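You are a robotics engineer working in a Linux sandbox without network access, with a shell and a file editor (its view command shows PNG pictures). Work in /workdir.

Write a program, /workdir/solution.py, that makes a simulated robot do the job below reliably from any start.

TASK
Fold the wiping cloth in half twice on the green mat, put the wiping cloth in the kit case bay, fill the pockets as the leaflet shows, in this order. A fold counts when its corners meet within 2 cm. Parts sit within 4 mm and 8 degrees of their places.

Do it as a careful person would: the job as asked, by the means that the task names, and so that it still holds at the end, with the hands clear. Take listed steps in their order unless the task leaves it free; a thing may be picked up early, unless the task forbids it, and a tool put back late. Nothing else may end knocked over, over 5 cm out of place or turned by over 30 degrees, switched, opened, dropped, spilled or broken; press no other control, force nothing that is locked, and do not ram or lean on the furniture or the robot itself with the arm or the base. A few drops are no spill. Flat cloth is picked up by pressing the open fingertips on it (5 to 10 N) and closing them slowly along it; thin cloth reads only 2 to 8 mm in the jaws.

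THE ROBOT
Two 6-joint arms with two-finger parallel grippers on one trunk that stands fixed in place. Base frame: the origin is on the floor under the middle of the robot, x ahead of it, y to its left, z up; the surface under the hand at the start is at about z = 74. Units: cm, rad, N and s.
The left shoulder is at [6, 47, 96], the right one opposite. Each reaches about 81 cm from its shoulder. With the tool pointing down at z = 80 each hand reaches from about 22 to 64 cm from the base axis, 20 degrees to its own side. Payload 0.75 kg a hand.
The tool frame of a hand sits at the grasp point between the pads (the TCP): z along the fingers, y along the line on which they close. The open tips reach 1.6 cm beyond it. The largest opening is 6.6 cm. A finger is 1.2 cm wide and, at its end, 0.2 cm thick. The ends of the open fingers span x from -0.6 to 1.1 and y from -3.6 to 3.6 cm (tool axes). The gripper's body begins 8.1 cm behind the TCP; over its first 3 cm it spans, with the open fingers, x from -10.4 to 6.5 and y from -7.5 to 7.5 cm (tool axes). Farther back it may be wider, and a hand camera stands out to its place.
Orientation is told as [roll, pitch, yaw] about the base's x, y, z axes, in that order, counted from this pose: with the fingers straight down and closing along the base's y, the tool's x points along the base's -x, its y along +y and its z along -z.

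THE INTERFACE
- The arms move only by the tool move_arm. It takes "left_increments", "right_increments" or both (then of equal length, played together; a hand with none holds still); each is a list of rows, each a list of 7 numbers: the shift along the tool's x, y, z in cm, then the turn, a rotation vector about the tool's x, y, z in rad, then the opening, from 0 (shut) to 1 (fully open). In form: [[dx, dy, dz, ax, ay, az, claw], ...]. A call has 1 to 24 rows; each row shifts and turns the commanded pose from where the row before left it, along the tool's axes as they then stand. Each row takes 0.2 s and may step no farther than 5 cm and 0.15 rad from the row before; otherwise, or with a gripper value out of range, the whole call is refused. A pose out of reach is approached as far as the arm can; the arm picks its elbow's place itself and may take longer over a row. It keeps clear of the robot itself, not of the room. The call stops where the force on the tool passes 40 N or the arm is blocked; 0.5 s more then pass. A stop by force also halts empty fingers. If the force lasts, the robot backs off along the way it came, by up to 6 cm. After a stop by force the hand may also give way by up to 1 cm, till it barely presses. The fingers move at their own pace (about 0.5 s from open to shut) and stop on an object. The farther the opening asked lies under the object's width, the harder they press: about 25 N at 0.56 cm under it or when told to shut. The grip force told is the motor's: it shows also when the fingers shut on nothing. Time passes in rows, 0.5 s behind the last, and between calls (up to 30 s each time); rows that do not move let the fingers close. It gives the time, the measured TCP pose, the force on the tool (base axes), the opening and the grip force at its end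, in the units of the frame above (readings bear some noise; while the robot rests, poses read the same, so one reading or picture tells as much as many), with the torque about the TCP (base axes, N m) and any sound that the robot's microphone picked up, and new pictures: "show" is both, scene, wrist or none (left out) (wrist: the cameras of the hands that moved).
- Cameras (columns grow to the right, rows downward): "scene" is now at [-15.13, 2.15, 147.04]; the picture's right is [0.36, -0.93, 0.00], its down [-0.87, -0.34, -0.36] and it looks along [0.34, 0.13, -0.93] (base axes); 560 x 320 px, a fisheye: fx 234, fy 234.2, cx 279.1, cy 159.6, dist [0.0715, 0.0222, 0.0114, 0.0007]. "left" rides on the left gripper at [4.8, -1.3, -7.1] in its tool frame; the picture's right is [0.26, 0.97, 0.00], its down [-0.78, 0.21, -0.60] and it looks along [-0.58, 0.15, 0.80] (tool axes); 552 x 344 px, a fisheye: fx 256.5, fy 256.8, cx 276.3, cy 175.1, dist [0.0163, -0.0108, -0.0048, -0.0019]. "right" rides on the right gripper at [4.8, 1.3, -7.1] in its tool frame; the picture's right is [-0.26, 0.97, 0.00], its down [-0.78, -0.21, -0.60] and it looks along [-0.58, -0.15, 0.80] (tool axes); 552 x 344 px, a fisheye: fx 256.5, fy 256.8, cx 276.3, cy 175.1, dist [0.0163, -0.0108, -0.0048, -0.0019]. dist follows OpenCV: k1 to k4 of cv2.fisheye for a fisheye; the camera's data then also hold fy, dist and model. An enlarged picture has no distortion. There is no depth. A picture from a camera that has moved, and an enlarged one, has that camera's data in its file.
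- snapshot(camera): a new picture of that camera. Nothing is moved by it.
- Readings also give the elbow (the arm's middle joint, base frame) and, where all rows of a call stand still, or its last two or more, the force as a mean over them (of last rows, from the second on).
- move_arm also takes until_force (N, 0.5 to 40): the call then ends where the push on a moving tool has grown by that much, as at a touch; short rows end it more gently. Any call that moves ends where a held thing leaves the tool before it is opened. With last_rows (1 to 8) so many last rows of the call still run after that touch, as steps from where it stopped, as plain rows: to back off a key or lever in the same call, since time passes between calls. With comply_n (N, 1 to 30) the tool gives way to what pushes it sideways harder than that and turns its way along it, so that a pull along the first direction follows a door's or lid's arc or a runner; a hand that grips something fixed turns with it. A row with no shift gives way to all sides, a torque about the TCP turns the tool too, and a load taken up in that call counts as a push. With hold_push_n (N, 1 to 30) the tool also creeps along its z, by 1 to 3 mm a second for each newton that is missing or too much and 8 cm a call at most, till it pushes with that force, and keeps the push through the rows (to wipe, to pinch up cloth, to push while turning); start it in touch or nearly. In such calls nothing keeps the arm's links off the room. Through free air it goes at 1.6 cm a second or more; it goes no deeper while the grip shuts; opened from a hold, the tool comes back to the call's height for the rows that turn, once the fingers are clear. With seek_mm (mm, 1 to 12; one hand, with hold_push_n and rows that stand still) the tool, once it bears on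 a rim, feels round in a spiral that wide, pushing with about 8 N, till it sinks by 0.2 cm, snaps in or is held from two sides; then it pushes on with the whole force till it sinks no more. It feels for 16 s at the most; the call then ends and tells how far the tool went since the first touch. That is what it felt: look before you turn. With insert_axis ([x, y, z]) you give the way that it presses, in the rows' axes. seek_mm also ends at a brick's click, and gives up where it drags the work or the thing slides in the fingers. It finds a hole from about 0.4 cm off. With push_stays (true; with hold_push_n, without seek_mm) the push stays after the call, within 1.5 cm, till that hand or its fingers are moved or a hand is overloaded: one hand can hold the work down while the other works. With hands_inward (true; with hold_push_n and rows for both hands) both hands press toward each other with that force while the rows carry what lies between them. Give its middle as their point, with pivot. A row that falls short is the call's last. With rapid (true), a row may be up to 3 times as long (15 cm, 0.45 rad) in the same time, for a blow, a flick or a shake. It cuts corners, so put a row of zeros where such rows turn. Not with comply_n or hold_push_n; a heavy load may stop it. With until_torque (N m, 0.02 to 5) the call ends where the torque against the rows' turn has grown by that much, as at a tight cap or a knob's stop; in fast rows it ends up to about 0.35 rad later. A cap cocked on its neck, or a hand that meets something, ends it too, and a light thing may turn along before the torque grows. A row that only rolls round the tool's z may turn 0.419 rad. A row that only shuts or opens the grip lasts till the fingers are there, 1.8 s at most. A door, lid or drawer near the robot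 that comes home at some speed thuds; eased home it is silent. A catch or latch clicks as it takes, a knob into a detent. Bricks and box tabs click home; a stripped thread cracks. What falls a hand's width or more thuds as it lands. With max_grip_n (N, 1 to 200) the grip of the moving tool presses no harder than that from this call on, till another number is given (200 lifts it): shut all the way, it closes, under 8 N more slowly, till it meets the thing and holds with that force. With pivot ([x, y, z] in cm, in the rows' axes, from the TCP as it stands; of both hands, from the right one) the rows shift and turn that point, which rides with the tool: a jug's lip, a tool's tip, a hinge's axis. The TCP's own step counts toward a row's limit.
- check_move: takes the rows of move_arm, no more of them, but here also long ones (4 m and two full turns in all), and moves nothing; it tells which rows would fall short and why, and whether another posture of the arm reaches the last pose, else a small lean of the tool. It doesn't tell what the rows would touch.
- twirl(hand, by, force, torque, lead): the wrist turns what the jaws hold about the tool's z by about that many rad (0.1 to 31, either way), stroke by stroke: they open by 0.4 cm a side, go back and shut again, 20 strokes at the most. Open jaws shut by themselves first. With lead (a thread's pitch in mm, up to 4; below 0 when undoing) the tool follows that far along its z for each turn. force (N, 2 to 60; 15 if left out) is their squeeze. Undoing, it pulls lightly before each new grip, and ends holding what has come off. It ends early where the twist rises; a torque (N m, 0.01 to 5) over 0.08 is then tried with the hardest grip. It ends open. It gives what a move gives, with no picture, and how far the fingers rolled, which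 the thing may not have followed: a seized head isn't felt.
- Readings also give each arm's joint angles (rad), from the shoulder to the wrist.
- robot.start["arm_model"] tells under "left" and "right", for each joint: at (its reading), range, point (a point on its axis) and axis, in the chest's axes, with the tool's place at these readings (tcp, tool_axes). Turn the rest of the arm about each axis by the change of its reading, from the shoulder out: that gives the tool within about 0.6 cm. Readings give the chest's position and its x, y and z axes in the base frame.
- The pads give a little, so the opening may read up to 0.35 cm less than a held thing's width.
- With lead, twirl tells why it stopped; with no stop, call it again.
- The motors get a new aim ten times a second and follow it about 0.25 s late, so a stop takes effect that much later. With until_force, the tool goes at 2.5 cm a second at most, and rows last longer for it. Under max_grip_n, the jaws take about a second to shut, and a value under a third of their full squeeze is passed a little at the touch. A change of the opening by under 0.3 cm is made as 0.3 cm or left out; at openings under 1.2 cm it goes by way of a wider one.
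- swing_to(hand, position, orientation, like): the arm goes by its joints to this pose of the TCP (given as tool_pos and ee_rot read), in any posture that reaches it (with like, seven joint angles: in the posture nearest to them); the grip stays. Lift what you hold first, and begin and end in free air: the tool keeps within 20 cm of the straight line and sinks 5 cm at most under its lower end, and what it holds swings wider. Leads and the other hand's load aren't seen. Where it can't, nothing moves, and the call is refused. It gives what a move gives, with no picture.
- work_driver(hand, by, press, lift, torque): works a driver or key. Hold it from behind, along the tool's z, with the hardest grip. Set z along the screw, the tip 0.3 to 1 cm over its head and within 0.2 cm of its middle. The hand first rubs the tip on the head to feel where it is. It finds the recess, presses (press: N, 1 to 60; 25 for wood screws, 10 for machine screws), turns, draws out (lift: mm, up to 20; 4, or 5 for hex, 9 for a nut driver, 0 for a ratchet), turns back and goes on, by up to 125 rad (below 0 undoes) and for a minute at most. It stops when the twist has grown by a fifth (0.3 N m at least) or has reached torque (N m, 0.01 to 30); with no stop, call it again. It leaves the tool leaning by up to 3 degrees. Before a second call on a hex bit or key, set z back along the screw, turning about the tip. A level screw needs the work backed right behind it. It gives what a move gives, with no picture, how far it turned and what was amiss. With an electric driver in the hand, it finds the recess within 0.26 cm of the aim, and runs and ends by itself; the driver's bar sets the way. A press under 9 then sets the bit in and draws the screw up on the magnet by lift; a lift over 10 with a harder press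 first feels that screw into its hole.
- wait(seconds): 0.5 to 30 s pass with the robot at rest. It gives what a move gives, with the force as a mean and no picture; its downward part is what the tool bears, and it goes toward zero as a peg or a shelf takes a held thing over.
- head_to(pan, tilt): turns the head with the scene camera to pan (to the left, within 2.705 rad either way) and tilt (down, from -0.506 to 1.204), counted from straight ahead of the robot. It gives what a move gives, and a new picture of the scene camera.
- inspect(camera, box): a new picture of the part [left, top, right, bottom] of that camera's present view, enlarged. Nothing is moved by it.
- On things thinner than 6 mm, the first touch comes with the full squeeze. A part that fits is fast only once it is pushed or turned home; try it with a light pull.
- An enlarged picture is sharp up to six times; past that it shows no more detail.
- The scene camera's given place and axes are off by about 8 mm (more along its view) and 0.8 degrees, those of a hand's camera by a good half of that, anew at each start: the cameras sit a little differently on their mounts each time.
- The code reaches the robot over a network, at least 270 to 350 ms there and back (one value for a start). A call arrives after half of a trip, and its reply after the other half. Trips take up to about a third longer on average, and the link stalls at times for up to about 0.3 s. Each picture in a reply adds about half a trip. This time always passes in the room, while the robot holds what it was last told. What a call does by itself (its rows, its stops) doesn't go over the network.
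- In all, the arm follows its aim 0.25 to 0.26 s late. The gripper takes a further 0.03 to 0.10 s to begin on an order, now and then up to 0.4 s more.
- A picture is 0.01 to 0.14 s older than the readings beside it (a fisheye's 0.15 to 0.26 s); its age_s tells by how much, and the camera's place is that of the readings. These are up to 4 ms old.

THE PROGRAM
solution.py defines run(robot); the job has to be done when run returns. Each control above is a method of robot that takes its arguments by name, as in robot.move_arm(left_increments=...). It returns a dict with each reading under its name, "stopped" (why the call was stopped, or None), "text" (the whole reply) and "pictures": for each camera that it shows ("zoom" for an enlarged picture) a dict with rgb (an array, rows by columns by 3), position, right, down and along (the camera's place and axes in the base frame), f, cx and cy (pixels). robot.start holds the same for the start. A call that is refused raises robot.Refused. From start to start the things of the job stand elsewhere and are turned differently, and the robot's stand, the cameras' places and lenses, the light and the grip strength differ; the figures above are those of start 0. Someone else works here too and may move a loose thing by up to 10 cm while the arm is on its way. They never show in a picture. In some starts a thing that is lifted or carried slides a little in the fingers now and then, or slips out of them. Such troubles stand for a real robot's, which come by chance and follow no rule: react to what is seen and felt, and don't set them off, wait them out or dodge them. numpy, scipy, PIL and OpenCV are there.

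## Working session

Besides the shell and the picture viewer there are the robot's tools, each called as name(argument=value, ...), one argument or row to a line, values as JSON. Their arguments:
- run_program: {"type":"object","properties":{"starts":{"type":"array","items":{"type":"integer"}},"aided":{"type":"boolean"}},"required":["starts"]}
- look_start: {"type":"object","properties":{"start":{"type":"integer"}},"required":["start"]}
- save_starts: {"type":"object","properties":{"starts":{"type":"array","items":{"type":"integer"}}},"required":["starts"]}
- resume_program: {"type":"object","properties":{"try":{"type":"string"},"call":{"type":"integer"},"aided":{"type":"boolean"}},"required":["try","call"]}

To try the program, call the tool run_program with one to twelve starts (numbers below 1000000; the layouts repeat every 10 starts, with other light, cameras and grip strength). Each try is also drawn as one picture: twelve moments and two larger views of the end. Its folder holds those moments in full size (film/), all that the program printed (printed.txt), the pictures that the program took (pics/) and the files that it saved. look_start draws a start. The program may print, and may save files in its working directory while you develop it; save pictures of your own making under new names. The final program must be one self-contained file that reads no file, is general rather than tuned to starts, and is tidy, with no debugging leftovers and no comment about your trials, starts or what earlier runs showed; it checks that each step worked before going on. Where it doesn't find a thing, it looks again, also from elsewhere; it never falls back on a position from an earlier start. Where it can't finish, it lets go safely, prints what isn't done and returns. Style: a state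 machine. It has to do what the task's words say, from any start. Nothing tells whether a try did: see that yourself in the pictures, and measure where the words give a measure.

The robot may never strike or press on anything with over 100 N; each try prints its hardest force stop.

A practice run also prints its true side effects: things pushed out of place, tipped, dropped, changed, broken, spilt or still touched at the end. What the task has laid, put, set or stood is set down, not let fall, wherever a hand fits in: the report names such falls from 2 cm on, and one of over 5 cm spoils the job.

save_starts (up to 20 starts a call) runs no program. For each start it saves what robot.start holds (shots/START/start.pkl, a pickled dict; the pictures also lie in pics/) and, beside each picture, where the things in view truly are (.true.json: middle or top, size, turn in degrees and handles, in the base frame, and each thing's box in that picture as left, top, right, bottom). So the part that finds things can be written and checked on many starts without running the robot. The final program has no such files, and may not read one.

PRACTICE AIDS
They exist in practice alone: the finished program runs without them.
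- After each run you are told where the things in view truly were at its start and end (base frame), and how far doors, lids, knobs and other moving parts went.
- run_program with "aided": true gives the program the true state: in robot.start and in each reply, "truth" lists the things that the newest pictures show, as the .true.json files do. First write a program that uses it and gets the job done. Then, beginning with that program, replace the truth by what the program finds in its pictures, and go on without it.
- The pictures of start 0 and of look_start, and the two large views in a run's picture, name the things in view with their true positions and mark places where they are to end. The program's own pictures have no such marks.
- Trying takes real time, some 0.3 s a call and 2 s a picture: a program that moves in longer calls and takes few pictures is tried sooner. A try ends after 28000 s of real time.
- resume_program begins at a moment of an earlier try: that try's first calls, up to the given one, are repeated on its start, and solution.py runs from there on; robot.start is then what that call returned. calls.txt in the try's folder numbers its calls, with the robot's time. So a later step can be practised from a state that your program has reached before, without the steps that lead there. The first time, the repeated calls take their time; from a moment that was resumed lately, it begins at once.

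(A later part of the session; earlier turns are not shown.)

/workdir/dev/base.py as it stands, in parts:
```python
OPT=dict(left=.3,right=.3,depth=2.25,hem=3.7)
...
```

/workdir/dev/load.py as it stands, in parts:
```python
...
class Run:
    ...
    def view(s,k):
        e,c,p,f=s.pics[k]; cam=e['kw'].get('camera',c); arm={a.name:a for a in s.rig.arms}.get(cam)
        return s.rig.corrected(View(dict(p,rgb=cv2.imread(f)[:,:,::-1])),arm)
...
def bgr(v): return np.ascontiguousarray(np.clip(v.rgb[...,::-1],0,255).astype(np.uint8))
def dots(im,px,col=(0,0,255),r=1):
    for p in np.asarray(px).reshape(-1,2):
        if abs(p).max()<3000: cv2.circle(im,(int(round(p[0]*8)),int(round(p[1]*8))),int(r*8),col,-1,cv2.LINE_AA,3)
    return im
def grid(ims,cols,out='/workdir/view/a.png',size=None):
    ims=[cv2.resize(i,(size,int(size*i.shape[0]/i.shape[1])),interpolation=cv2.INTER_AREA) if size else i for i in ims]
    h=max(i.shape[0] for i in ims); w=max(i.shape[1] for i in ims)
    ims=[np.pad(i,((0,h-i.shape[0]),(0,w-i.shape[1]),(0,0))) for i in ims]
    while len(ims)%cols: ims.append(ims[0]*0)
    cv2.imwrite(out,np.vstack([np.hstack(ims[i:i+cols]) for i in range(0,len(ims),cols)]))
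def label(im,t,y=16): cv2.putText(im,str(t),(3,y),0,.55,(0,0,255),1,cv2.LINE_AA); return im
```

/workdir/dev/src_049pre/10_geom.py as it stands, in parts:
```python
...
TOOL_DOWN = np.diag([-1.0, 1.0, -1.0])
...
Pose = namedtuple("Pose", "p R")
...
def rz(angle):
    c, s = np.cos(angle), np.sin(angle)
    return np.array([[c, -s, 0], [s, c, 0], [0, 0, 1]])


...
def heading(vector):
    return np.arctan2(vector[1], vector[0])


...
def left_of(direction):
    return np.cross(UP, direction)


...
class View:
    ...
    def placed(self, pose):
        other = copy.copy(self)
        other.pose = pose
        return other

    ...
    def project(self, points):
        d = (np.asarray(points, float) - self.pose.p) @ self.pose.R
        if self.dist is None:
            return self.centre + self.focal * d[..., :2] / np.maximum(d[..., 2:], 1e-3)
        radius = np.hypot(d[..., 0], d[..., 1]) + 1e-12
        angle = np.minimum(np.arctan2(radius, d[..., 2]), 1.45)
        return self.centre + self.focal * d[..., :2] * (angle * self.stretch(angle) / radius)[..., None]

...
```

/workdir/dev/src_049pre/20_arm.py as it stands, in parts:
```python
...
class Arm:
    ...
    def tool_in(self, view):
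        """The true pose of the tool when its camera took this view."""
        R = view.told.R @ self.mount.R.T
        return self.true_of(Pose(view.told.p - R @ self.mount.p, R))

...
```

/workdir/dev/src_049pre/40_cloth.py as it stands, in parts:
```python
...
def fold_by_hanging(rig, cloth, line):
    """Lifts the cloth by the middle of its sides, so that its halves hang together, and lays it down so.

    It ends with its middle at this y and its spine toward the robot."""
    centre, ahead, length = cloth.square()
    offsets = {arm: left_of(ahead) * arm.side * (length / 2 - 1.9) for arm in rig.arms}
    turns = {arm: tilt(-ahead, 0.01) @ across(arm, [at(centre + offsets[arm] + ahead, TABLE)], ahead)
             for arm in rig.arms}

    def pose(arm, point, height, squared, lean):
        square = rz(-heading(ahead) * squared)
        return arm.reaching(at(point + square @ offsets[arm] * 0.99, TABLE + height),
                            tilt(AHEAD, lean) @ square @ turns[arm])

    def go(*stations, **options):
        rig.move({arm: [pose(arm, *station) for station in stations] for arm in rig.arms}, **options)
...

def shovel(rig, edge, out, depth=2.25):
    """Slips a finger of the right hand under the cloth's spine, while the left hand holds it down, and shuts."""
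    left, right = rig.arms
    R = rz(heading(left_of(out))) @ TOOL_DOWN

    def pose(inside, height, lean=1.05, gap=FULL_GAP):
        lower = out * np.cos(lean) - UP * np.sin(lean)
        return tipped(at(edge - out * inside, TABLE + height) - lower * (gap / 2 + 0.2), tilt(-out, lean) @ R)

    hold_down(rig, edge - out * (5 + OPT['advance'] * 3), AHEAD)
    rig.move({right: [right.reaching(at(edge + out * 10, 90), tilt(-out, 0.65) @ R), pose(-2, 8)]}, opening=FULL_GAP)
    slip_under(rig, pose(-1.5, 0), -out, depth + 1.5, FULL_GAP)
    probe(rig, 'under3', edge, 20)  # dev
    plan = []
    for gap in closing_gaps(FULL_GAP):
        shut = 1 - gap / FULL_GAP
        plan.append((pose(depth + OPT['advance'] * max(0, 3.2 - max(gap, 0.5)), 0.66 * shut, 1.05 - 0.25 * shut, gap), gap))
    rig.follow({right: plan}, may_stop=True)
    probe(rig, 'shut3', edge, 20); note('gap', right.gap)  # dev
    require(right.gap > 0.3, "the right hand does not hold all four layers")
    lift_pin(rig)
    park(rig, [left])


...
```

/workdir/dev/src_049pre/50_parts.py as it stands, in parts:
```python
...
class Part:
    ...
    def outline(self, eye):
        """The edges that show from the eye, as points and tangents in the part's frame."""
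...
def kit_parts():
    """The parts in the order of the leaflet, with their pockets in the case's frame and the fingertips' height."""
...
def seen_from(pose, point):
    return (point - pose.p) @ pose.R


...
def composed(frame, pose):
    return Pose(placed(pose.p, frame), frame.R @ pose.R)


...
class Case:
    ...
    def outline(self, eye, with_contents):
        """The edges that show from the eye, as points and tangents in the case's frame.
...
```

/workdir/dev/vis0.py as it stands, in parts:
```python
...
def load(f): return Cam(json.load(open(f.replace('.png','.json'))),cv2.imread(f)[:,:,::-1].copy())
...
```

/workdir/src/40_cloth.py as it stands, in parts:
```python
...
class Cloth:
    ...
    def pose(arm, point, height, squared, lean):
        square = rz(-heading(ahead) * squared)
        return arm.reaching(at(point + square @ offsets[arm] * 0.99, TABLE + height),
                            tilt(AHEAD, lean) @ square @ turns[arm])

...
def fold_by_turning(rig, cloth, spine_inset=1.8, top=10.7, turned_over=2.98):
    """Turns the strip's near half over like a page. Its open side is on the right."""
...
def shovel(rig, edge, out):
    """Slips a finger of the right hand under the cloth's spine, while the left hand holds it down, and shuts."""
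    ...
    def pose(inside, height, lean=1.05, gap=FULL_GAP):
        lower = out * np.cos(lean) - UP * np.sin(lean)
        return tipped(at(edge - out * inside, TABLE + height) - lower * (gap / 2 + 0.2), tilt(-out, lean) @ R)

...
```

```bash
cd /workdir; cat src/40_cloth.py; cat dev/base.py
```

```text
# ---------------------------------------------------------------- seeing the cloth

class Cloth:
    """The cloth's outline as the scene camera, or an arm's, shows it."""

    STEP = 0.15

    def __init__(self, rig, centre, span, height=0.2, width=None, yaw=0.0, arm=None):
        view = rig.zoom(rectangle(at(centre, TABLE), yaw, span, width or span), arm)
        grid = level_grid(at(centre, TABLE + height), yaw, span, width or span, self.STEP)
        mask = sample(yellow_mask(view).astype(np.float32), view.project(grid)) > 0.5
        labels, _ = ndimage.label(ndimage.binary_opening(mask, iterations=2))
        areas = np.bincount(labels.ravel()) * self.STEP ** 2
        self.points = grid[(labels > 0) & (areas[labels] >= min(25, areas[1:].max(initial=0)))] * [1, 1, 0]
        self.area = len(self.points) * self.STEP ** 2
        require(self.area > 3, "the cloth is not in view")
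        middle, sides, angle = cv2.minAreaRect(self.points[:, :2].astype(np.float32))
        self.centre = at(middle, 0)
        self.length, self.width = max(sides), min(sides)
        self.yaw = np.radians(angle) + (np.pi / 2 if sides[1] > sides[0] else 0)

    @property
    def folds(self):
        """How often the cloth is folded in half, by its outline; None for any other shape."""
        if self.area < 0.65 * self.length * self.width:
            return None
        if self.width > 26:
            return 0
        if 13 < self.width < 22:
            return 1 if self.length > 26 else 2
        return None

    def axis(self, direction):
        """The direction along the cloth's sides that is nearest to this one."""
        return toward(heading(direction) + wrap(self.yaw - heading(direction), np.pi / 2))

    def corner(self, direction):
        return self.points[np.argmax(self.points @ direction)]

    def edge(self, point, direction):
        """Where the line through this point leaves the cloth in this direction."""
        offsets = self.points - point
        reaches = offsets[abs(offsets @ left_of(direction)) < 0.6] @ direction
        require(len(reaches), "the cloth's edge is not in view")
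        return point + direction * reaches.max()

    def square(self):
        """The middle of the flat cloth's corners, the direction of its sides that run ahead, and their length."""
        diagonal = self.axis(AHEAD) + left_of(self.axis(AHEAD))
        corners = np.array([self.corner(rz(-quarter * np.pi / 2) @ diagonal) for quarter in range(4)])
        middle = corners.mean(0)
        return middle, unit(unit(corners[:2] - corners[2:]).sum(0)), norm(corners - middle).mean() * np.sqrt(2)


# ---------------------------------------------------------------- touching and gripping cloth

def parked(arm):
    """The pose in which the hand is out of the scene camera's way to the mat."""
    return arm.upright([34, 33 * arm.side, 98], -0.9 * arm.side)


def park(rig, arms):
    rig.move({arm: [parked(arm)] for arm in arms})


def withdraw(rig, arms):
    rig.move({arm: [arm.reaching(at(arm.tip + [1, 4 * arm.side, 0], 90), arm.pose.R)] for arm in arms})
    park(rig, arms)


def downward(arms):
    """The option that makes the hands press straight down, however they lean."""
    return dict(insert_axis=[float(v) for v in unit(sum(arm.aim.T @ -UP for arm in arms))])


def across(arm, tips, closing, least=0.0):
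    """The tool's turn with a level closing line, leaned inward about that line as far as the reach needs."""
    inward = left_of(closing) * -np.sign(left_of(closing)[1]) * arm.side
    R = rz(heading(inward)) @ TOOL_DOWN
    return tilt(inward, arm.lean_for([tip + UP * height for tip in tips for height in (0, 5)], R, inward, least)) @ R


def flat_hand(tip, inward, roll, gap, most=1.05):
    """The pose that lies as flat as the table lets it, with the lower fingertip (or the shut tips) at this point."""
    body = np.array([[x, y, -8.1 - TIP] for x in (-10.4, 6.5) for y in (-7.5, 7.5)])
    for lean in np.arange(most, 0, -0.02):
        R = tilt(inward, lean) @ rz(heading(-left_of(inward)) + roll) @ TOOL_DOWN
        middle = tip + R[:, 1] * np.sign(R[2, 1]) * gap / 2
        if (middle + body @ R.T)[:, 2].min() > TABLE + 0.9:
            break
    return tipped(middle, R)


def press_on(rig, goals, opening, force, plumb=True, **options):
    """Lowers the fingertips onto the cloth and presses them on it. Returns the options that keep up the push."""
    for height, step in ((6, 3.0), (2.2, 2.0), (1.2, 0.5), (0.4, 0.4)):
        rig.move({arm: [raised(goal, height)] for arm, goal in goals.items()}, step, still=1, opening=opening)
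    push = dict(hold_push_n=force, **(downward(goals) if plumb else {}))
    rig.grip(goals, [opening] * 8, **push, **options)
    return push


def closing_gaps(opening):
    return [*np.linspace(opening, 1.3, int((opening - 1.3) / 0.45) + 1), 0.0, 0.0, 0.0]


def pinch(rig, plans):
    """Presses the open fingers on the cloth and closes them along it, by each arm's (pose, opening) steps."""
    opening = next(iter(plans.values()))[0][1]
    push = press_on(rig, {arm: plan[0][0] for arm, plan in plans.items()}, opening, 7)
    for _ in range(4):
        if rig.follow(plans, may_stop=True, **push):
            break
        plans = {arm: plan[min(sum(gap > arm.gap for _, gap in plan[1:]), len(plan) - 3):]
                 for arm, plan in plans.items()}
    require(all(arm.holds for arm in plans), "the fingers caught no cloth")


def face_pinch_plan(spot, R, opening=4.4):
    """Steps in which both fingers gather the cloth between them."""
    return [(tipped(at(spot, TABLE + 0.15 + 0.5 * abs(R[2, 0])), R), gap) for gap in closing_gaps(opening)]


def edge_pinch_plan(edge, inward, R, opening=4.8):
    """Steps in which one finger stays on the cloth while the other sweeps its edge in along the mat."""
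    pinned = at(edge, TABLE) + inward * (opening - 0.9)
    plan = []
    for gap in closing_gaps(opening):
        angle = min(np.arcsin(0.15 / max(gap, 1.3)), 0.1)
        height = (max(gap, 0.5) / 2 + 0.2) * np.sin(angle) + 0.5 * abs(R[2, 0])
        plan.append((tipped(pinned - inward * gap / 2 * np.cos(angle) + UP * height, tilt(inward, angle) @ R), gap))
    return plan


def let_go(rig, shifts, openings):
    """Opens the fingers step by step, each hand shifting by half of its opening along its direction."""
    rig.play({arm: [(direction * step / 2, STILL, opening) for step, opening in zip(np.diff([0, *openings]), openings)]
              for arm, direction in shifts.items()}, may_stop=True)


def hold_down(rig, spot, along):
    """Presses the left hand's shut fingertips on the cloth and keeps them pressed."""
    R = across(rig.left, [at(spot + along * way, TABLE) for way in (0, 3)], along, 0.7)
    pin = tipped(at(spot, TABLE + 0.5), R)
    rig.move({rig.left: [Pose(pin.p + LEFT * 6 + UP * 9, R)]}, opening=0)
    press_on(rig, {rig.left: pin}, 0.0, 4, push_stays=True)


def push_pin(rig, shift):
    """Slides the left fingertips, and the cloth under them."""
    count = int(norm(shift) / 0.4) + 1
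    rig.play({rig.left: [(shift / count, STILL, 0.0)] * count + [(STILL, STILL, 0.0)]},
             hold_push_n=4, push_stays=True, **downward([rig.left]))


def lift_pin(rig):
    pin = rig.left.pose
    rig.move({rig.left: [raised(pin, 6), Pose(pin.p + UP * 11 + LEFT * 6, pin.R)]}, step=1.5)


def abandon_cloth(rig):
    """Lowers what the hands hold of the cloth, lets go of it and takes the hands away."""
    holding = [arm for arm in rig.arms if arm.holds]
    if holding:
        rig.move({arm: [raised(arm.pose, min(0, TABLE + 5.5 - arm.tip[2]))] for arm in holding}, 1.5, may_stop=True)
        let_go(rig, {arm: STILL for arm in holding}, (1.5, 3, 3))
    for arm in rig.arms:
        pose = arm.pose
        if arm.tip[2] < SAFE_HEIGHT:
            rig.move({arm: [Pose(pose.p - pose.R[:, 2] * 5 + UP * height, pose.R) for height in (2, 11)]}, 1.5,
                     may_stop=True)
        rig.move({arm: arm.swing(parked(arm))}, may_stop=True)


# ---------------------------------------------------------------- the first fold

def fold_by_hanging(rig, cloth, line):
    """Lifts the cloth by the middle of its sides, so that its halves hang together, and lays it down so.

    It ends with its middle at this y and its spine toward the robot."""
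    centre, ahead, length = cloth.square()
    offsets = {arm: left_of(ahead) * arm.side * (length / 2 - 1.9) + ahead * OPT[arm.name] for arm in rig.arms}
    turns = {arm: tilt(-ahead, 0.01) @ across(arm, [at(centre + offsets[arm] + ahead, TABLE)], ahead)
             for arm in rig.arms}

    def pose(arm, point, height, squared, lean):
        square = rz(-heading(ahead) * squared)
        return arm.reaching(at(point + square @ offsets[arm] * 0.99, TABLE + height),
                            tilt(AHEAD, lean) @ square @ turns[arm])

    def go(*stations, **options):
        rig.move({arm: [pose(arm, *station) for station in stations] for arm in rig.arms}, **options)
        require(all(arm.holds for arm in rig.arms), "the cloth slipped from the fingers")

    pinch(rig, {arm: face_pinch_plan(centre + offsets[arm], turns[arm]) for arm in rig.arms})
    go((centre, 7, 0, 0), step=1.5, still=1)
    probe(rig, 'lift1', centre, 40)  # dev
    drop = length / 2 - 1.7
    begin = np.array([55.0, line, 0])
    go((centre, drop + 4, 0, 0), step=2)
    go(*[(centre + (begin - centre) * t, drop + 4, t, 0) for t in (0.25, 0.5, 0.75, 1)], step=2, still=3)
    laying = ((4, drop + 0.5, 0), (8, drop - 2.4, 0.08), (drop / 2 + 6, drop / 2, 0.28), (drop + 4, 2.6, 0.4),
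              (drop + 6, 1.1, 0.4))
    go(*[(begin - AHEAD * back, height, 1, lean) for back, height, lean in laying], step=1.2, still=1)
    probe(rig, 'laid1', begin - AHEAD * 14, 40)  # dev
    let_go(rig, {arm: -AHEAD for arm in rig.arms}, (1.5, 3.0, 4.6, 4.6))
    rig.move({arm: [raised(arm.pose, 10)] for arm in rig.arms}, step=1.2)
    withdraw(rig, rig.arms)


def slide_strip(rig, cloth, spine, goal):
    """Slides the strip under a shut fingertip of each hand, keeping it taut, till its spine faces left."""
    along = -left_of(spine)
    angle = -heading(along) * 1.06
    stretch = 0.04 + max(0, 31 - cloth.length) / 24
    steps = np.linspace(0, 1, int(max(abs(angle) * 12, norm(goal - cloth.centre)) / 1.2) + 5)
    plans = {}
    for arm in rig.arms:
        hold = arm.side * (along * 12 - spine * 2 * min(1, -angle))
        tips = [at(cloth.centre + (goal - cloth.centre) * t + rz(angle * t) @ hold * (1 + stretch * min(1, 4 * t)),
                   TABLE + 0.3) for t in steps]
        out = toward(arm.bearing(tips[-1]))
        turns = [rz(heading(out) + angle * (t - 1) - 0.8) @ TOOL_DOWN for t in steps]
        lean = arm.lean_for(tips, turns[-1], out)
        plans[arm] = [(tipped(tip, tilt(out, max(lean * t, arm.lean_for([tip], R, out))) @ R), 0.0)
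                      for t, tip, R in zip(steps, tips, turns)]
        plans[arm] += plans[arm][-1:]
    rig.follow(plans, **press_on(rig, {arm: plan[0][0] for arm, plan in plans.items()}, 0.0, 4, plumb=False))
    rig.move({arm: [raised(arm.pose, 10)] for arm in rig.arms}, step=2)
    withdraw(rig, rig.arms)


# ---------------------------------------------------------------- the second fold

def find_mouth(rig, edge, along):
    """Where the right hand's camera sees farthest in under the arched edge, over a finger's width, and how far."""
    step = 0.1
    centre = at(edge + left_of(along) * 2, TABLE)
    view = rig.zoom(rectangle(centre, heading(along), 7, 7), rig.right)
    grid = level_grid(centre, heading(along), 6, 6, step)
    clear = sample(ndimage.gaussian_filter(view.rgb[..., 1] - view.rgb[..., 0], 2), view.project(grid)) > 0
    depths = np.cumprod(clear, 1).sum(1) * step - 1
    depths = ndimage.uniform_filter1d(ndimage.minimum_filter1d(depths, 11), 5)
    best = np.argmax(depths)
    return edge + along * (best * step - 3), depths[best]


def raise_arch(rig, corner, along, pose):
    """Pushes the corner along the open edge, against the right fingertip, till both layers arch up.

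    pose(point, height) gives the flat right hand. Returns the arch's mouth."""
    left, right = rig.arms
    inward, stop = left_of(along), corner + along * 12.3
    hold_down(rig, corner + along * 2 + inward * 4.5, along)
    rig.move({right: [tipped(at(corner + along * 7.5 - inward * 10, 90), tilt(inward, 0.75) @ TOOL_DOWN),
                      pose(stop - inward * 3, 8)]}, opening=FLAT_OPENING)
    press_on(rig, {right: pose(stop + inward * 2.2)}, FLAT_OPENING, 3, push_stays=True)
    for way in (1.3, 1.1):
        push_pin(rig, along * way)
    probe(rig, 'arch', corner + along * 8, 24)  # dev
    for inset, height in ((2.2, 4.5), (-1.8, 3.0), (-1.8, 2.2)):
        rig.move({right: [pose(stop + inward * inset, height)]}, 1.5, still=1)
    for _ in range(4):
        mouth, depth = find_mouth(rig, corner + along * ((left.tip - corner) @ along + 3.3), along)
        tell(rig, 'mouth%d' % _); note('MOUTH', np.round([(rig.left.tip - corner) @ along - 2, (mouth - rig.left.tip) @ along, depth], 1))  # dev
        if depth > 1.1:
            return mouth
        push_pin(rig, along * 0.6)
    raise Trouble("the cloth's lower layer does not lift")


def slip_under(rig, pose, direction, way, opening):
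    """Lowers a fingertip of the right hand onto the mat, at this pose, and slides it along the mat."""
    arm = rig.right
    for height, step in ((2.0, 2.0), (1.2, 0.5), (0.3, 0.4)):
        rig.move({arm: [raised(pose, height)]}, step, still=1)
    down = dict(hold_push_n=3, **downward([arm]))
    rig.grip([arm], [opening] * 6, **down)
    begin = arm.tip
    for _ in range(3):
        ways = [*np.arange(min((arm.tip - begin) @ direction, way), way, 0.45), way, way]
        if rig.follow({arm: [(Pose(pose.p + direction * each, pose.R), opening) for each in ways]}, may_stop=True,
                      **down):
            return
    raise Trouble("the finger does not slip under the cloth")


def grip_corner(rig, corner, along, depth=3.3):
    """Slips a finger of the right hand under both layers of the open edge, runs it to the corner and shuts."""
    left, right = rig.arms
    inward, opening = left_of(along), FLAT_OPENING
    pose = lambda point, height=0.2, gap=opening: flat_hand(at(point, TABLE + height), inward, 0.0, gap)
    mouth = raise_arch(rig, corner, along, pose)
    slip_under(rig, pose(mouth - inward * 1.8), inward, depth + 1.8, opening)
    probe(rig, 'under', mouth, 20)  # dev
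    rig.play({right: [(UP * 0.6, STILL, opening)] * 3, left: [(-along * 0.3, STILL, 0.0)] * 3})
    lift_pin(rig)
    hold_down(rig, mouth + along * 5 + inward * 3, along)
    goal = corner + along * 4.2 + inward * depth
    rig.move({right: [pose(goal + along, 1.2)]}, step=0.6, still=1)
    rig.move({right: [pose(goal, 1.2)]}, step=0.4, still=2)
    rig.follow({right: [(pose(goal, 1.8 - 0.6 * gap / opening, gap), gap) for gap in closing_gaps(opening)]},
               may_stop=True)
    flap(rig, 'shut', goal)  # dev
    require(right.gap > 0.185, "the right hand does not hold both layers")
    lift_pin(rig)
    park(rig, [left])
    rig.move({right: [Pose(right.pose.p + UP * 4 + along + inward * 0.7, right.pose.R)]}, step=1, still=2)
    rig.move({right: [Pose(right.pose.p - UP * 2.5 - along - inward * 0.7, right.pose.R)]}, step=1, still=1)
    require(right.holds, "the cloth slipped from the fingers")


def held_corner(rig):
    """How far short of the place for the held corner, and how far inward of it, the right fingertips must let go."""
    arm = rig.right
    beside, behind = (each.ravel() for each in np.meshgrid(np.arange(0.5, 7, 0.05), np.arange(-0.5, 6.5, 0.05)))
    points = arm.tip + np.c_[beside, np.full_like(beside, -0.5), -behind] @ arm.pose.R.T
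    view = rig.zoom(points)
    cloth = sample(ndimage.binary_opening(yellow_mask(view), iterations=2).astype(np.float32), view.project(points))
    best = np.argmax((beside + behind) * (cloth > 0.5))
    require(1 < beside[best] < 6.5 and 1 < behind[best] < 6, "the right hand does not hold the cloth by its corner")
    return beside[best] - 0.45, 0.9 * behind[best] + 0.45


def far_corner(rig, near, ahead):
    """The strip's far corner under the right hand: its end by that hand's camera, its side by the scene camera."""
    aside, yaw = left_of(ahead), heading(ahead)
    corner = Cloth(rig, near, 9, yaw=yaw, arm=rig.right).corner(ahead - aside)
    side = Cloth(rig, near - ahead * 7, 5, width=11, yaw=yaw).corner(-aside)
    return corner + aside * ((side - corner) @ aside)


def fold_by_turning(rig, cloth, spine_inset=1.8, top=10.7, turned_over=2.98):
    """Turns the strip's near half over like a page. Its open side is on the right."""
    left, right = rig.arms
    hem = OPT['hem']
    ahead = cloth.axis(AHEAD)
    aside = left_of(ahead)
    corner = cloth.corner(-ahead - aside)
    width, length = (cloth.corner(aside - ahead) - corner) @ aside, (cloth.corner(ahead - aside) - corner) @ ahead
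    grip_corner(rig, corner, ahead)
    holds = {right: held_corner(rig), left: (hem, width - spine_inset)}
    note('holds', holds[right])  # dev
    seen = Cloth(rig, cloth.centre, 40)
    tell(rig, 'held')  # dev
    edge = seen.edge(seen.corner(aside - ahead) - aside * spine_inset + ahead * 2, -ahead)
    R = across(left, [at(edge, TABLE)], ahead, 0.3)
    pinch(rig, {left: edge_pinch_plan(edge, ahead, R)})
    rig.move({left: [raised(left.pose, 5)], right: [raised(right.pose, 4)]}, step=1.5, still=1)
    flap(rig, 'lift2', corner + aside * 8, 26)  # dev

    def go(target, *stations, **options):
        """Takes the held corners through stations (way short of the far corner, height, roll of the right hand)."""
        require(left.holds and right.holds, "the cloth slipped from the fingers")
        paths = {left: [], right: []}
        for back, height, roll in stations:
            tips = {arm: target - ahead * (along + back) + aside * inset for arm, (along, inset) in holds.items()}
            paths[left].append(left.reaching(at(tips[left], TABLE + max(height, 1.8)), R))
            paths[right].append(flat_hand(at(tips[right], TABLE + height), aside, -roll, 0.0, 1.15))
        rig.move(paths, **options)

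    target = corner + ahead * (55 - 0.4 * cloth.centre[1] - corner[0])
    go(target, (length - 2 * max(holds[right][0], 3) - 6.5, top * 0.8, 0.8), (length / 2, top, 1.3), step=1.5, still=2)
    holds[left] = (hem, holds[right][1] + (left.tip - right.tip) @ aside - 0.2)
    target = Cloth(rig, target + ahead * 3 + aside * 6, 14, width=22, yaw=heading(ahead)).corner(ahead - aside)
    tell(rig, 'aim')  # dev
    go(target, (12, top - 0.4, 1.7), (9, top * 0.8, 2.1), (5, 5.8, 2.7), step=1.5, still=2)
    for back, height, step in ((1.6, 4.4, 1.0), (-0.2, 3.4, 0.6), (0, 1.8, 0.5)):
        target = far_corner(rig, target, ahead)
        C = tell(rig, 'late%d' % (height - 2)); note('late', (target - C[[0, 3]].mean(0))[:2], 'aimed', ((right.tip - target) @ rz(heading(ahead)))[:2] + np.array(holds[right]) * [1, -1])  # dev
        go(target, (back, height, turned_over), step=step, still=3)
    flap(rig, 'laid2', target - ahead * 8 + aside * 8, 28)  # dev
    let_go(rig, {left: STILL}, (1.5, 2.8, 2.8))
    pose = left.pose
    rig.move({left: [Pose(pose.p + ahead * 0.7 + UP * 4, pose.R),
                     Pose(pose.p + ahead * 1.5 + aside * 3 + UP * 10, pose.R)]}, step=1.2)
    target = far_corner(rig, target, ahead); C = tell(rig, 'last'); note('late', (target - C[[0, 3]].mean(0))[:2], 'aimed', ((right.tip - target) @ rz(heading(ahead)))[:2] + np.array(holds[right]) * [1, -1]); flap(rig, 'free2', target - ahead * 4 + aside * 4, 16)  # dev
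    tip = right.tip
    rig.follow({right: [(flat_hand(tip, aside, -turned_over, gap, 1.15), gap) for gap in (0.0, 1.5, 2.2, 3.0, 3.0)]},
               may_stop=True)
    pose = right.pose
    rig.move({right: [Pose(pose.p - aside * 4.5 + UP, pose.R), Pose(pose.p - aside * 7 + UP * 9, pose.R @ rz(-0.4))]},
             step=1.0)
    rig.move({right: [right.upright([42, -25, 96], -1.5)]})
    withdraw(rig, rig.arms)


# ---------------------------------------------------------------- into the bay

def twist(rig, arm, centre, goal, angle, height=0.7):
    """Turns and shifts the folded cloth under the open fingertips of an upright hand."""
    def within_reach(point):
        out = at(point - arm.shoulder, 0)
        return at(point - unit(out) * max(0, norm(out) - 57.5), TABLE + height)

    begin = within_reach(centre)
    end = within_reach(goal + rz(angle) @ (begin - centre))
    steps = np.linspace(0, 1, int(max(abs(angle) / 0.1, norm(end - begin))) + 3)
    plan = [(tipped(begin + (end - begin) * t, rz(arm.bearing(end) + angle * (t - 0.5)) @ TOOL_DOWN), FULL_GAP)
            for t in [*steps, 1]]
    rig.move({arm: arm.swing(raised(plan[0][0], 12))}, opening=FULL_GAP)
    rig.follow({arm: plan}, **press_on(rig, {arm: plan[0][0]}, FULL_GAP, 5, plumb=False))
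    rig.move({arm: [raised(arm.pose, 10)]}, step=2)
    rig.move({arm: arm.swing(parked(arm))})


def shovel(rig, edge, out):
    """Slips a finger of the right hand under the cloth's spine, while the left hand holds it down, and shuts."""
    left, right = rig.arms
    R, depth = rz(heading(left_of(out))) @ TOOL_DOWN, OPT['depth']

    def pose(inside, height, lean=1.05, gap=FULL_GAP):
        lower = out * np.cos(lean) - UP * np.sin(lean)
        return tipped(at(edge - out * inside, TABLE + height) - lower * (gap / 2 + 0.2), tilt(-out, lean) @ R)

    hold_down(rig, edge - out * (depth + 4.4), AHEAD)
    rig.move({right: [right.reaching(at(edge + out * 10, 90), tilt(-out, 0.65) @ R), pose(-2, 8)]}, opening=FULL_GAP)
    slip_under(rig, pose(-1.5, 0), -out, depth + 1.5, FULL_GAP)
    probe(rig, 'under3', edge, 20)  # dev
    plan = []
    for gap in closing_gaps(FULL_GAP):
        shut = 1 - gap / FULL_GAP
        plan.append((pose(depth + 0.55 * max(0, 3.2 - max(gap, 0.5)), 0.66 * shut, 1.05 - 0.25 * shut, gap), gap))
    rig.follow({right: plan}, may_stop=True)
    probe(rig, 'shut3', edge, 20); note('gap', right.gap)  # dev
    require(right.gap > 0.3, "the right hand does not hold all four layers")
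    lift_pin(rig)
    park(rig, [left])


def draw_into_bay(rig, cloth, bay):
    """Takes the folded cloth by its spine and draws it over the case's rim, so that it never hangs."""
    arm, entry = rig.right, bay.entry
    out = cloth.axis(entry)
    shovel(rig, cloth.edge(cloth.centre, out), out)
    wall, rim = bay.centre - entry * bay.to_wall, bay.centre - entry * bay.to_edge
    end = bay.centre + entry * 4.5

    def pose(point, height, lean=0.7, lead=entry):
        return arm.reaching(at(point, TABLE + height), tilt(-lead, lean) @ rz(heading(left_of(lead))) @ TOOL_DOWN)

    def go(*stations, step=1.2):
        rig.move({arm: [pose(*station) for station in stations]}, step, still=1)
        require(arm.holds, "the cloth slipped from the fingers")

    go((arm.tip + out, 4, 0.78, out), step=1.0)
    probe(rig, 'lift3', arm.tip - out * 4, 30)  # dev
    go((wall - entry * 12.4, 6.5), (wall - entry * 4.4, 9))
    rig.settle({arm: pose(wall - entry * 4.4, 9)}, 0.5)
    probe(rig, 'rim3', wall - entry * 8, 36)  # dev
    go((rim + entry * 3, 9), (rim + entry * 7, 7))
    probe(rig, 'half3', rim, 36)  # dev
    go((end - entry * 3, 4.3, 0.35), (end, 3.0, 0.35))
    probe(rig, 'in3', bay.centre, 36)  # dev
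    go((end, 1.7, 0.35), step=1.0)
    let_go(rig, {arm: STILL}, (1.8, 2.8, 2.8))
    rig.move({arm: [pose(end + entry * 1.8, height, 0.35) for height in (6, 14)]}, step=1.2)
    rest(rig, arm)
OPT=dict(left=.3,right=.3,depth=2.25,hem=3.7)
NAMES=[p.name for p in kit_parts()]
STATE={}
def calibrated(rig,mat,ag,ag2):
    note('mat',mat*[1,1,57.3],round(ag,2),round(ag2,2),'rise',round(rig.left.rise,2),'dq',*[np.degrees(a.error[6:]) for a in rig.arms])
    pickle.dump((mat,rig.scene_error,[(a.error,a.rise) for a in rig.arms]),open('cal.pkl','wb'))
def spread(C):
    D=norm(C[:,None]-C[None])
    return 'pairs %s diag %s max %.1f'%(np.array([D[0,3],D[1,2],D[0,1],D[2,3]]).round(1),np.array([D[0,2],D[1,3]]).round(1),D.max())
def tell(rig,tag):
    t=TRUTH.get('wiping cloth')
    if not t: note('##',len(rig.robot.log),tag); return np.zeros((4,3))
    C=np.array(t['own_corners']); note('##',len(rig.robot.log),tag,t['own_corners'],t['lies_open'],t['top_z'],spread(C)); return C
def probe(rig,tag,c,w=40):
    if OPT.get('quiet'): return np.zeros((4,3))
    rig.zoom(rectangle(at(c,75),0,w,w)); return tell(rig,tag)
def flap(rig,tag,c,w=20):
    C=probe(rig,tag,c,w); note('FLAP',tag,*((C[[1,2]]-rig.right.tip)@rig.right.pose.R),rig.right.gap,rig.left.gap)
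def rel(C,yaw=0): return ((C-at(C.mean(0),74))@rz(yaw)).round(1).tolist()
def assessed(job):
    c=job.cloth; t=job.tries
    tag='twisted' if t['turn packet',] else 'fold2' if t['second fold',] else 'turned' if t['align strip',] else 'fold1' if t['first fold',] else 'start'
    C=tell(job.rig,tag); s='seen %s %.1f %.1f %.2f yaw %.2f'%(c.centre[:2],c.length,c.width,c.area/c.length/c.width,heading(c.axis(AHEAD)))
    if tag in('fold1','turned'): note('MISS1',(C[3]-C[0])[:2].round(1),(C[2]-C[1])[:2].round(1),s)
    elif tag=='fold2': note('MISS2',rel(C),spread(C),'off',(C[[1,2]].mean(0)-C[[0,3]].mean(0)).round(1),s)
    elif tag=='twisted': note('MISST',rel(C,heading(job.case.bay().entry)),spread(C),s)
    else: note(s)
def stowed(job,c):
    C=tell(job.rig,'bay'); B=job.case.bay(); note('MISS3',rel(C,heading(B.entry)),spread(C),'seen',(c.centre-B.centre)@rz(heading(B.entry)),round(c.length,1),round(c.width,1),'case',job.case.pose.p-job.case.home.p)
def mark(rig,tag,part=None,*a):
    k=NAMES.index(part.name) if part else ''
    note('##',len(rig.robot.log),'%s%s'%(tag,k),*[round(x,2) if isinstance(x,float) else x for x in a])
def keep(rig,**k):
    STATE[len(rig.robot.log)]={a:tuple(b) for a,b in k.items()}; pickle.dump(STATE,open('state.pkl','wb'))
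def seated(job,part):
    if TRUTH: job.rig.zoom(rectangle(job.case.mouth(part),0,10,10),job.rig.right); t=TRUTH[part.name]; mark(job.rig,'done',part,t['centre'],t['tilt'],t['foot_top_z'],'case',TRUTH['kit case']['centre'],TRUTH['kit case']['yaw'])
```

```bash
cd /workdir; python3 dev/held2.py | cut -c1-150
```

```text
air duster can 136 err>6: 0 med 0.4
swab tube 141 err>6: 5 med 0.9
solvent bottle 145 err>6: 0 med 0.3
grease stick 138 err>6: 0 med 0.7
wipes box 168 err>6: 14 med 0.9
ferrule cleaner 172 err>6: 5 med 0.4
eye loupe 165 err>6: 5 med 1.6
dust cap pot 417 err>6: 95 med 0.8
big changes:
048 300 300 4 r       old 1 new 13 true 14 [0.67 0.95] [ 1. 12.  0.] [ 0.8 -0.  -0.2]
048 300 346 4 r       old 2 new 28 true 4 [0.8  0.77 0.89] [  4. -30.   2.] [-4.2 -0.   1. ]
048 302 249 3 r       old 3 new 6 true 2 [0.81 0.7  0.69] [-1.  8.  0.] [ 0.7  0.1 -0.4]
048 303 457 5 r       old 3 new 10 true 1 [1.01 1.08] [  1. -11.  -3.] [-0.9 -0.1 -0.4]
048 304 295 4 r       old 1 new 10 true 12 [0.92 0.92] [-0.  9.  1.] [ 0.4  0.  -0. ]
048 304 307 4 r       old 1 new 33 true 1 [0.07 0.09 0.19] [  2. -32.  -4.] [-4.6 -0.  -2.6]
048 304 310 4 r       old 0 new 44 true 7 [0.31 0.37 0.52] [ -2. -44.   3.] [ 0.1 -0.1 -0.9]
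048 304 313 4 r       old 44 new 27 true 7 [0.53 1.05] [-0. 16.  0.] [0.4 0.  1.9]
048 305 459 7 r       old 1 new 21 true 9 [1.12 1.23] [  2. -21.  -2.] [-1.3 -0.1 -0.6]
048 305 725 7 r       old 2 new 8 true 1 [0.79 0.93] [-2. -8. -1.] [-0.8  0.  -0.8]
048 305 729 7 r       old 6 new 26 true 0 [0.93 1.12] [  0. -20.  -4.] [-1.3  0.1 -0.7]
048 307 485 7 r       old 3 new 25 true 21 [0.89 1.23] [  4. -23.   0.] [-1.3 -0.2 -0.5]
048 309 478 6 r       old 4 new 11 true 0 [0.93 0.98] [ -0. -14.  -1.] [-1.4 -0.   0.3]
048 336 491 7 r       old 1 new 46 true 1 [0.73 0.63 0.84] [ -0. -46.   0.] [-4.7 -0.   2.2]
048 336 694 7 r       old 2 new 7 true 9 [1.18 1.18] [ 1. -7.  1.] [-0.4 -0.   0.1]
048 336 726 7 r       old 3 new 12 true 13 [1.14 1.14] [  0. -11.  -0.] [-0.4 -0.   0.3]
048 341 553 7 r       old 1 new 17 true 2 [0.9  1.01] [  1. -16.  -0.] [-1.2 -0.1 -0.1]
048 341 616 7 r       old 3 new 19 true 19 [1.01 1.17] [  1. -17.  -3.] [-0.9 -0.  -0.5]
048 341 853 7 r       old 3 new 19 true 1 [0.8  0.86] [ -1. -18.   2.] [-1.3  0.1 -0.2]
049 360 288 1 r       old 0 new 37 true 1 [0.81 0.79 1.14] [ -0. -38.   3.] [-4.6  0.  -1.5]
049 360 292 1 r       old 1 new 14 true 26 [1.19 1.25] [ -1. -14.  -1.] [-0.7  0.2 -1.6]
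049 360 305 1 r       old 53 new 41 true 57 [0.42 0.62 0.97] [ 1. 12.  0.] [ 2.5 -0.1  2.1]
049 360 566 4 r       old 2 new 10 true 12 [0.79 0.97] [ 0. 10.  1.] [ 0.7 -0.   0.4]
049 360 570 4 r       old 1 new 42 true 1 [0.08 0.12 0.27] [  2. -41.  -3.] [-5.1  0.1 -3.2]
049 360 576 4 r       old 1 new 15 true 42 [0.27 0.46 0.66] [ -1. -14.  -1.] [0.  0.  0.8]
049 360 685 5 r       old 1 new 8 true 0 [1.03 1.09] [ 2. -8. -0.] [-0.8 -0.2 -0.3]
049 360 778 6 r       old 6 new 4 true 0 [0.87 0.86] [  1. -10.  -0.] [-0.7 -0.1 -0. ]
049 371 489 4 r       old 1 new 16 true 1 [0.81 0.86] [ -1. -15.   1.] [-1.2  0.1  0.3]
049 371 653 7 r       old 1 new 19 true 3 [1.01 1.06] [ -2. -18.   1.] [-1.3  0.1 -0.3]
049 371 830 7 r       old 0 new 17 true 7 [1.04 1.16] [ -0. -17.  -3.] [-1.2  0.1 -0.2]
049 371 961 7 r       old 1 new 17 true 8 [0.97 1.14] [ -2. -17.  -1.] [-1.3  0.3 -0.4]
049 371 989 7 r       old 1 new 13 true 24 [1.13 1.2 ] [  0. -13.  -3.] [-0.8  0.1 -0.7]
049 371 1036 7 r       old 40 new 26 true 1 [0.97 1.07] [-1. 14. -1.] [0.7 0.  0.5]
049 371 1068 7 r       old 1 new 19 true 3 [0.94 1.03] [ -3. -18.   2.] [-1.3  0.2 -0.2]
049 393 517 5 r       old 0 new 8 true 1 [1.03 1.1 ] [ 3. -7.  1.] [-0.6 -0.2 -0.3]
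049 404 644 7 r       old 0 new 19 true 0 [1.11 1.22] [ -0. -19.  -1.] [-1.5  0.  -0. ]
049 426 518 5 r       old 1 new 9 true 1 [1.02 1.12] [ 3. -8.  1.] [-0.7 -0.3 -0.3]
049 448 540 4 r       old 1 new 41 true 1 [0.8  0.8  0.88] [ -0. -41.   1.] [-2.2  0.1  1.3]
049 459 576 6 r       old 4 new 8 true 1 [0.89 0.98] [  1. -12.  -1.] [-1.2 -0.1  0.2]
049 464 611 7 r first old 0 new 20 true 1 [0.96 1.13] [  4. -20.  -0.] [-1.3 -0.  -0.1]
049 476 592 5 r       old 0 new 9 true 0 [0.99 1.07] [ 3. -8.  1.] [-0.7 -0.3 -0.4]
```

```bash
cd /workdir; cp -r src dev/src_049; python3 - <<'E'
import re
s=open('src/40_cloth.py').read()
s=s.replace("""    offsets = {arm: left_of(ahead) * arm.side * (length / 2 - 1.9) + ahead * OPT[arm.name] for arm in rig.arms}
""","""    offsets = {arm: left_of(ahead) * arm.side * (length / 2 - 1.9) for arm in rig.arms}
    offsets[rig.right] += ahead * 0.25
""")
s=s.replace("def fold_by_turning(rig, cloth, spine_inset=1.8, top=10.7, turned_over=2.98):","def fold_by_turning(rig, cloth, hem=3.7, spine_inset=1.8, top=10.7, turned_over=2.98):").replace("    hem = OPT['hem']\n","")
s=s.replace("def shovel(rig, edge, out):","def shovel(rig, edge, out, depth=2.25):").replace("    R, depth = rz(heading(left_of(out))) @ TOOL_DOWN, OPT['depth']\n","    R = rz(heading(left_of(out))) @ TOOL_DOWN\n")
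s=s.replace("0.9 * behind[best] + 0.45","0.9 * behind[best] + 0.8")
open('src/40_cloth.py','w').write(s)
E
grep -n OPT src/*.py
cat > dev/held3.py <<'E'
exec(open('/workdir/dev/load.py').read())
O=pickle.load(open('/tmp/held2.pkl','rb')); P=kit_parts(); RR={}
def getrun(n):
    if n not in RR: RR[n]=Run(n)
    return RR[n]
def draw(o,poses,size=None):
    r=getrun(o['run']); v=r.view(o['k']); a={x.name:x for x in r.rig.arms}[o['arm']]; tool=a.tool_in(v); im=bgr(v); part=P[o['j']]
    for h,c in zip(poses,[(0,255,0),(255,0,255),(0,255,255)]):
        w=composed(tool,Pose(*h)); pts,_=part.outline(seen_from(w,v.pose.p)); dots(im,v.project(placed(pts,w)),c,1.3)
    return label(im,'%s %d true %s'%(o['run'][:3]+o['run'][-3:],o['n'],o['true']))
def pick(*L): return [o for l in L for o in O if (int(o['run'][-3:]),o['n'])==l]
if __name__=='__main__':
    L=[tuple(map(int,a.split(':'))) for a in sys.argv[3:]]
    grid([draw(o,[o['old'],o['new']]) for o in pick(*L)],int(sys.argv[1]),size=int(sys.argv[2]))
E
python3 dev/held3.py 4 460 404:644 464:611 371:653 341:553 307:485 341:616 459:576 476:592 371:489 448:540 360:288 360:566
```

```text
(no output)
```

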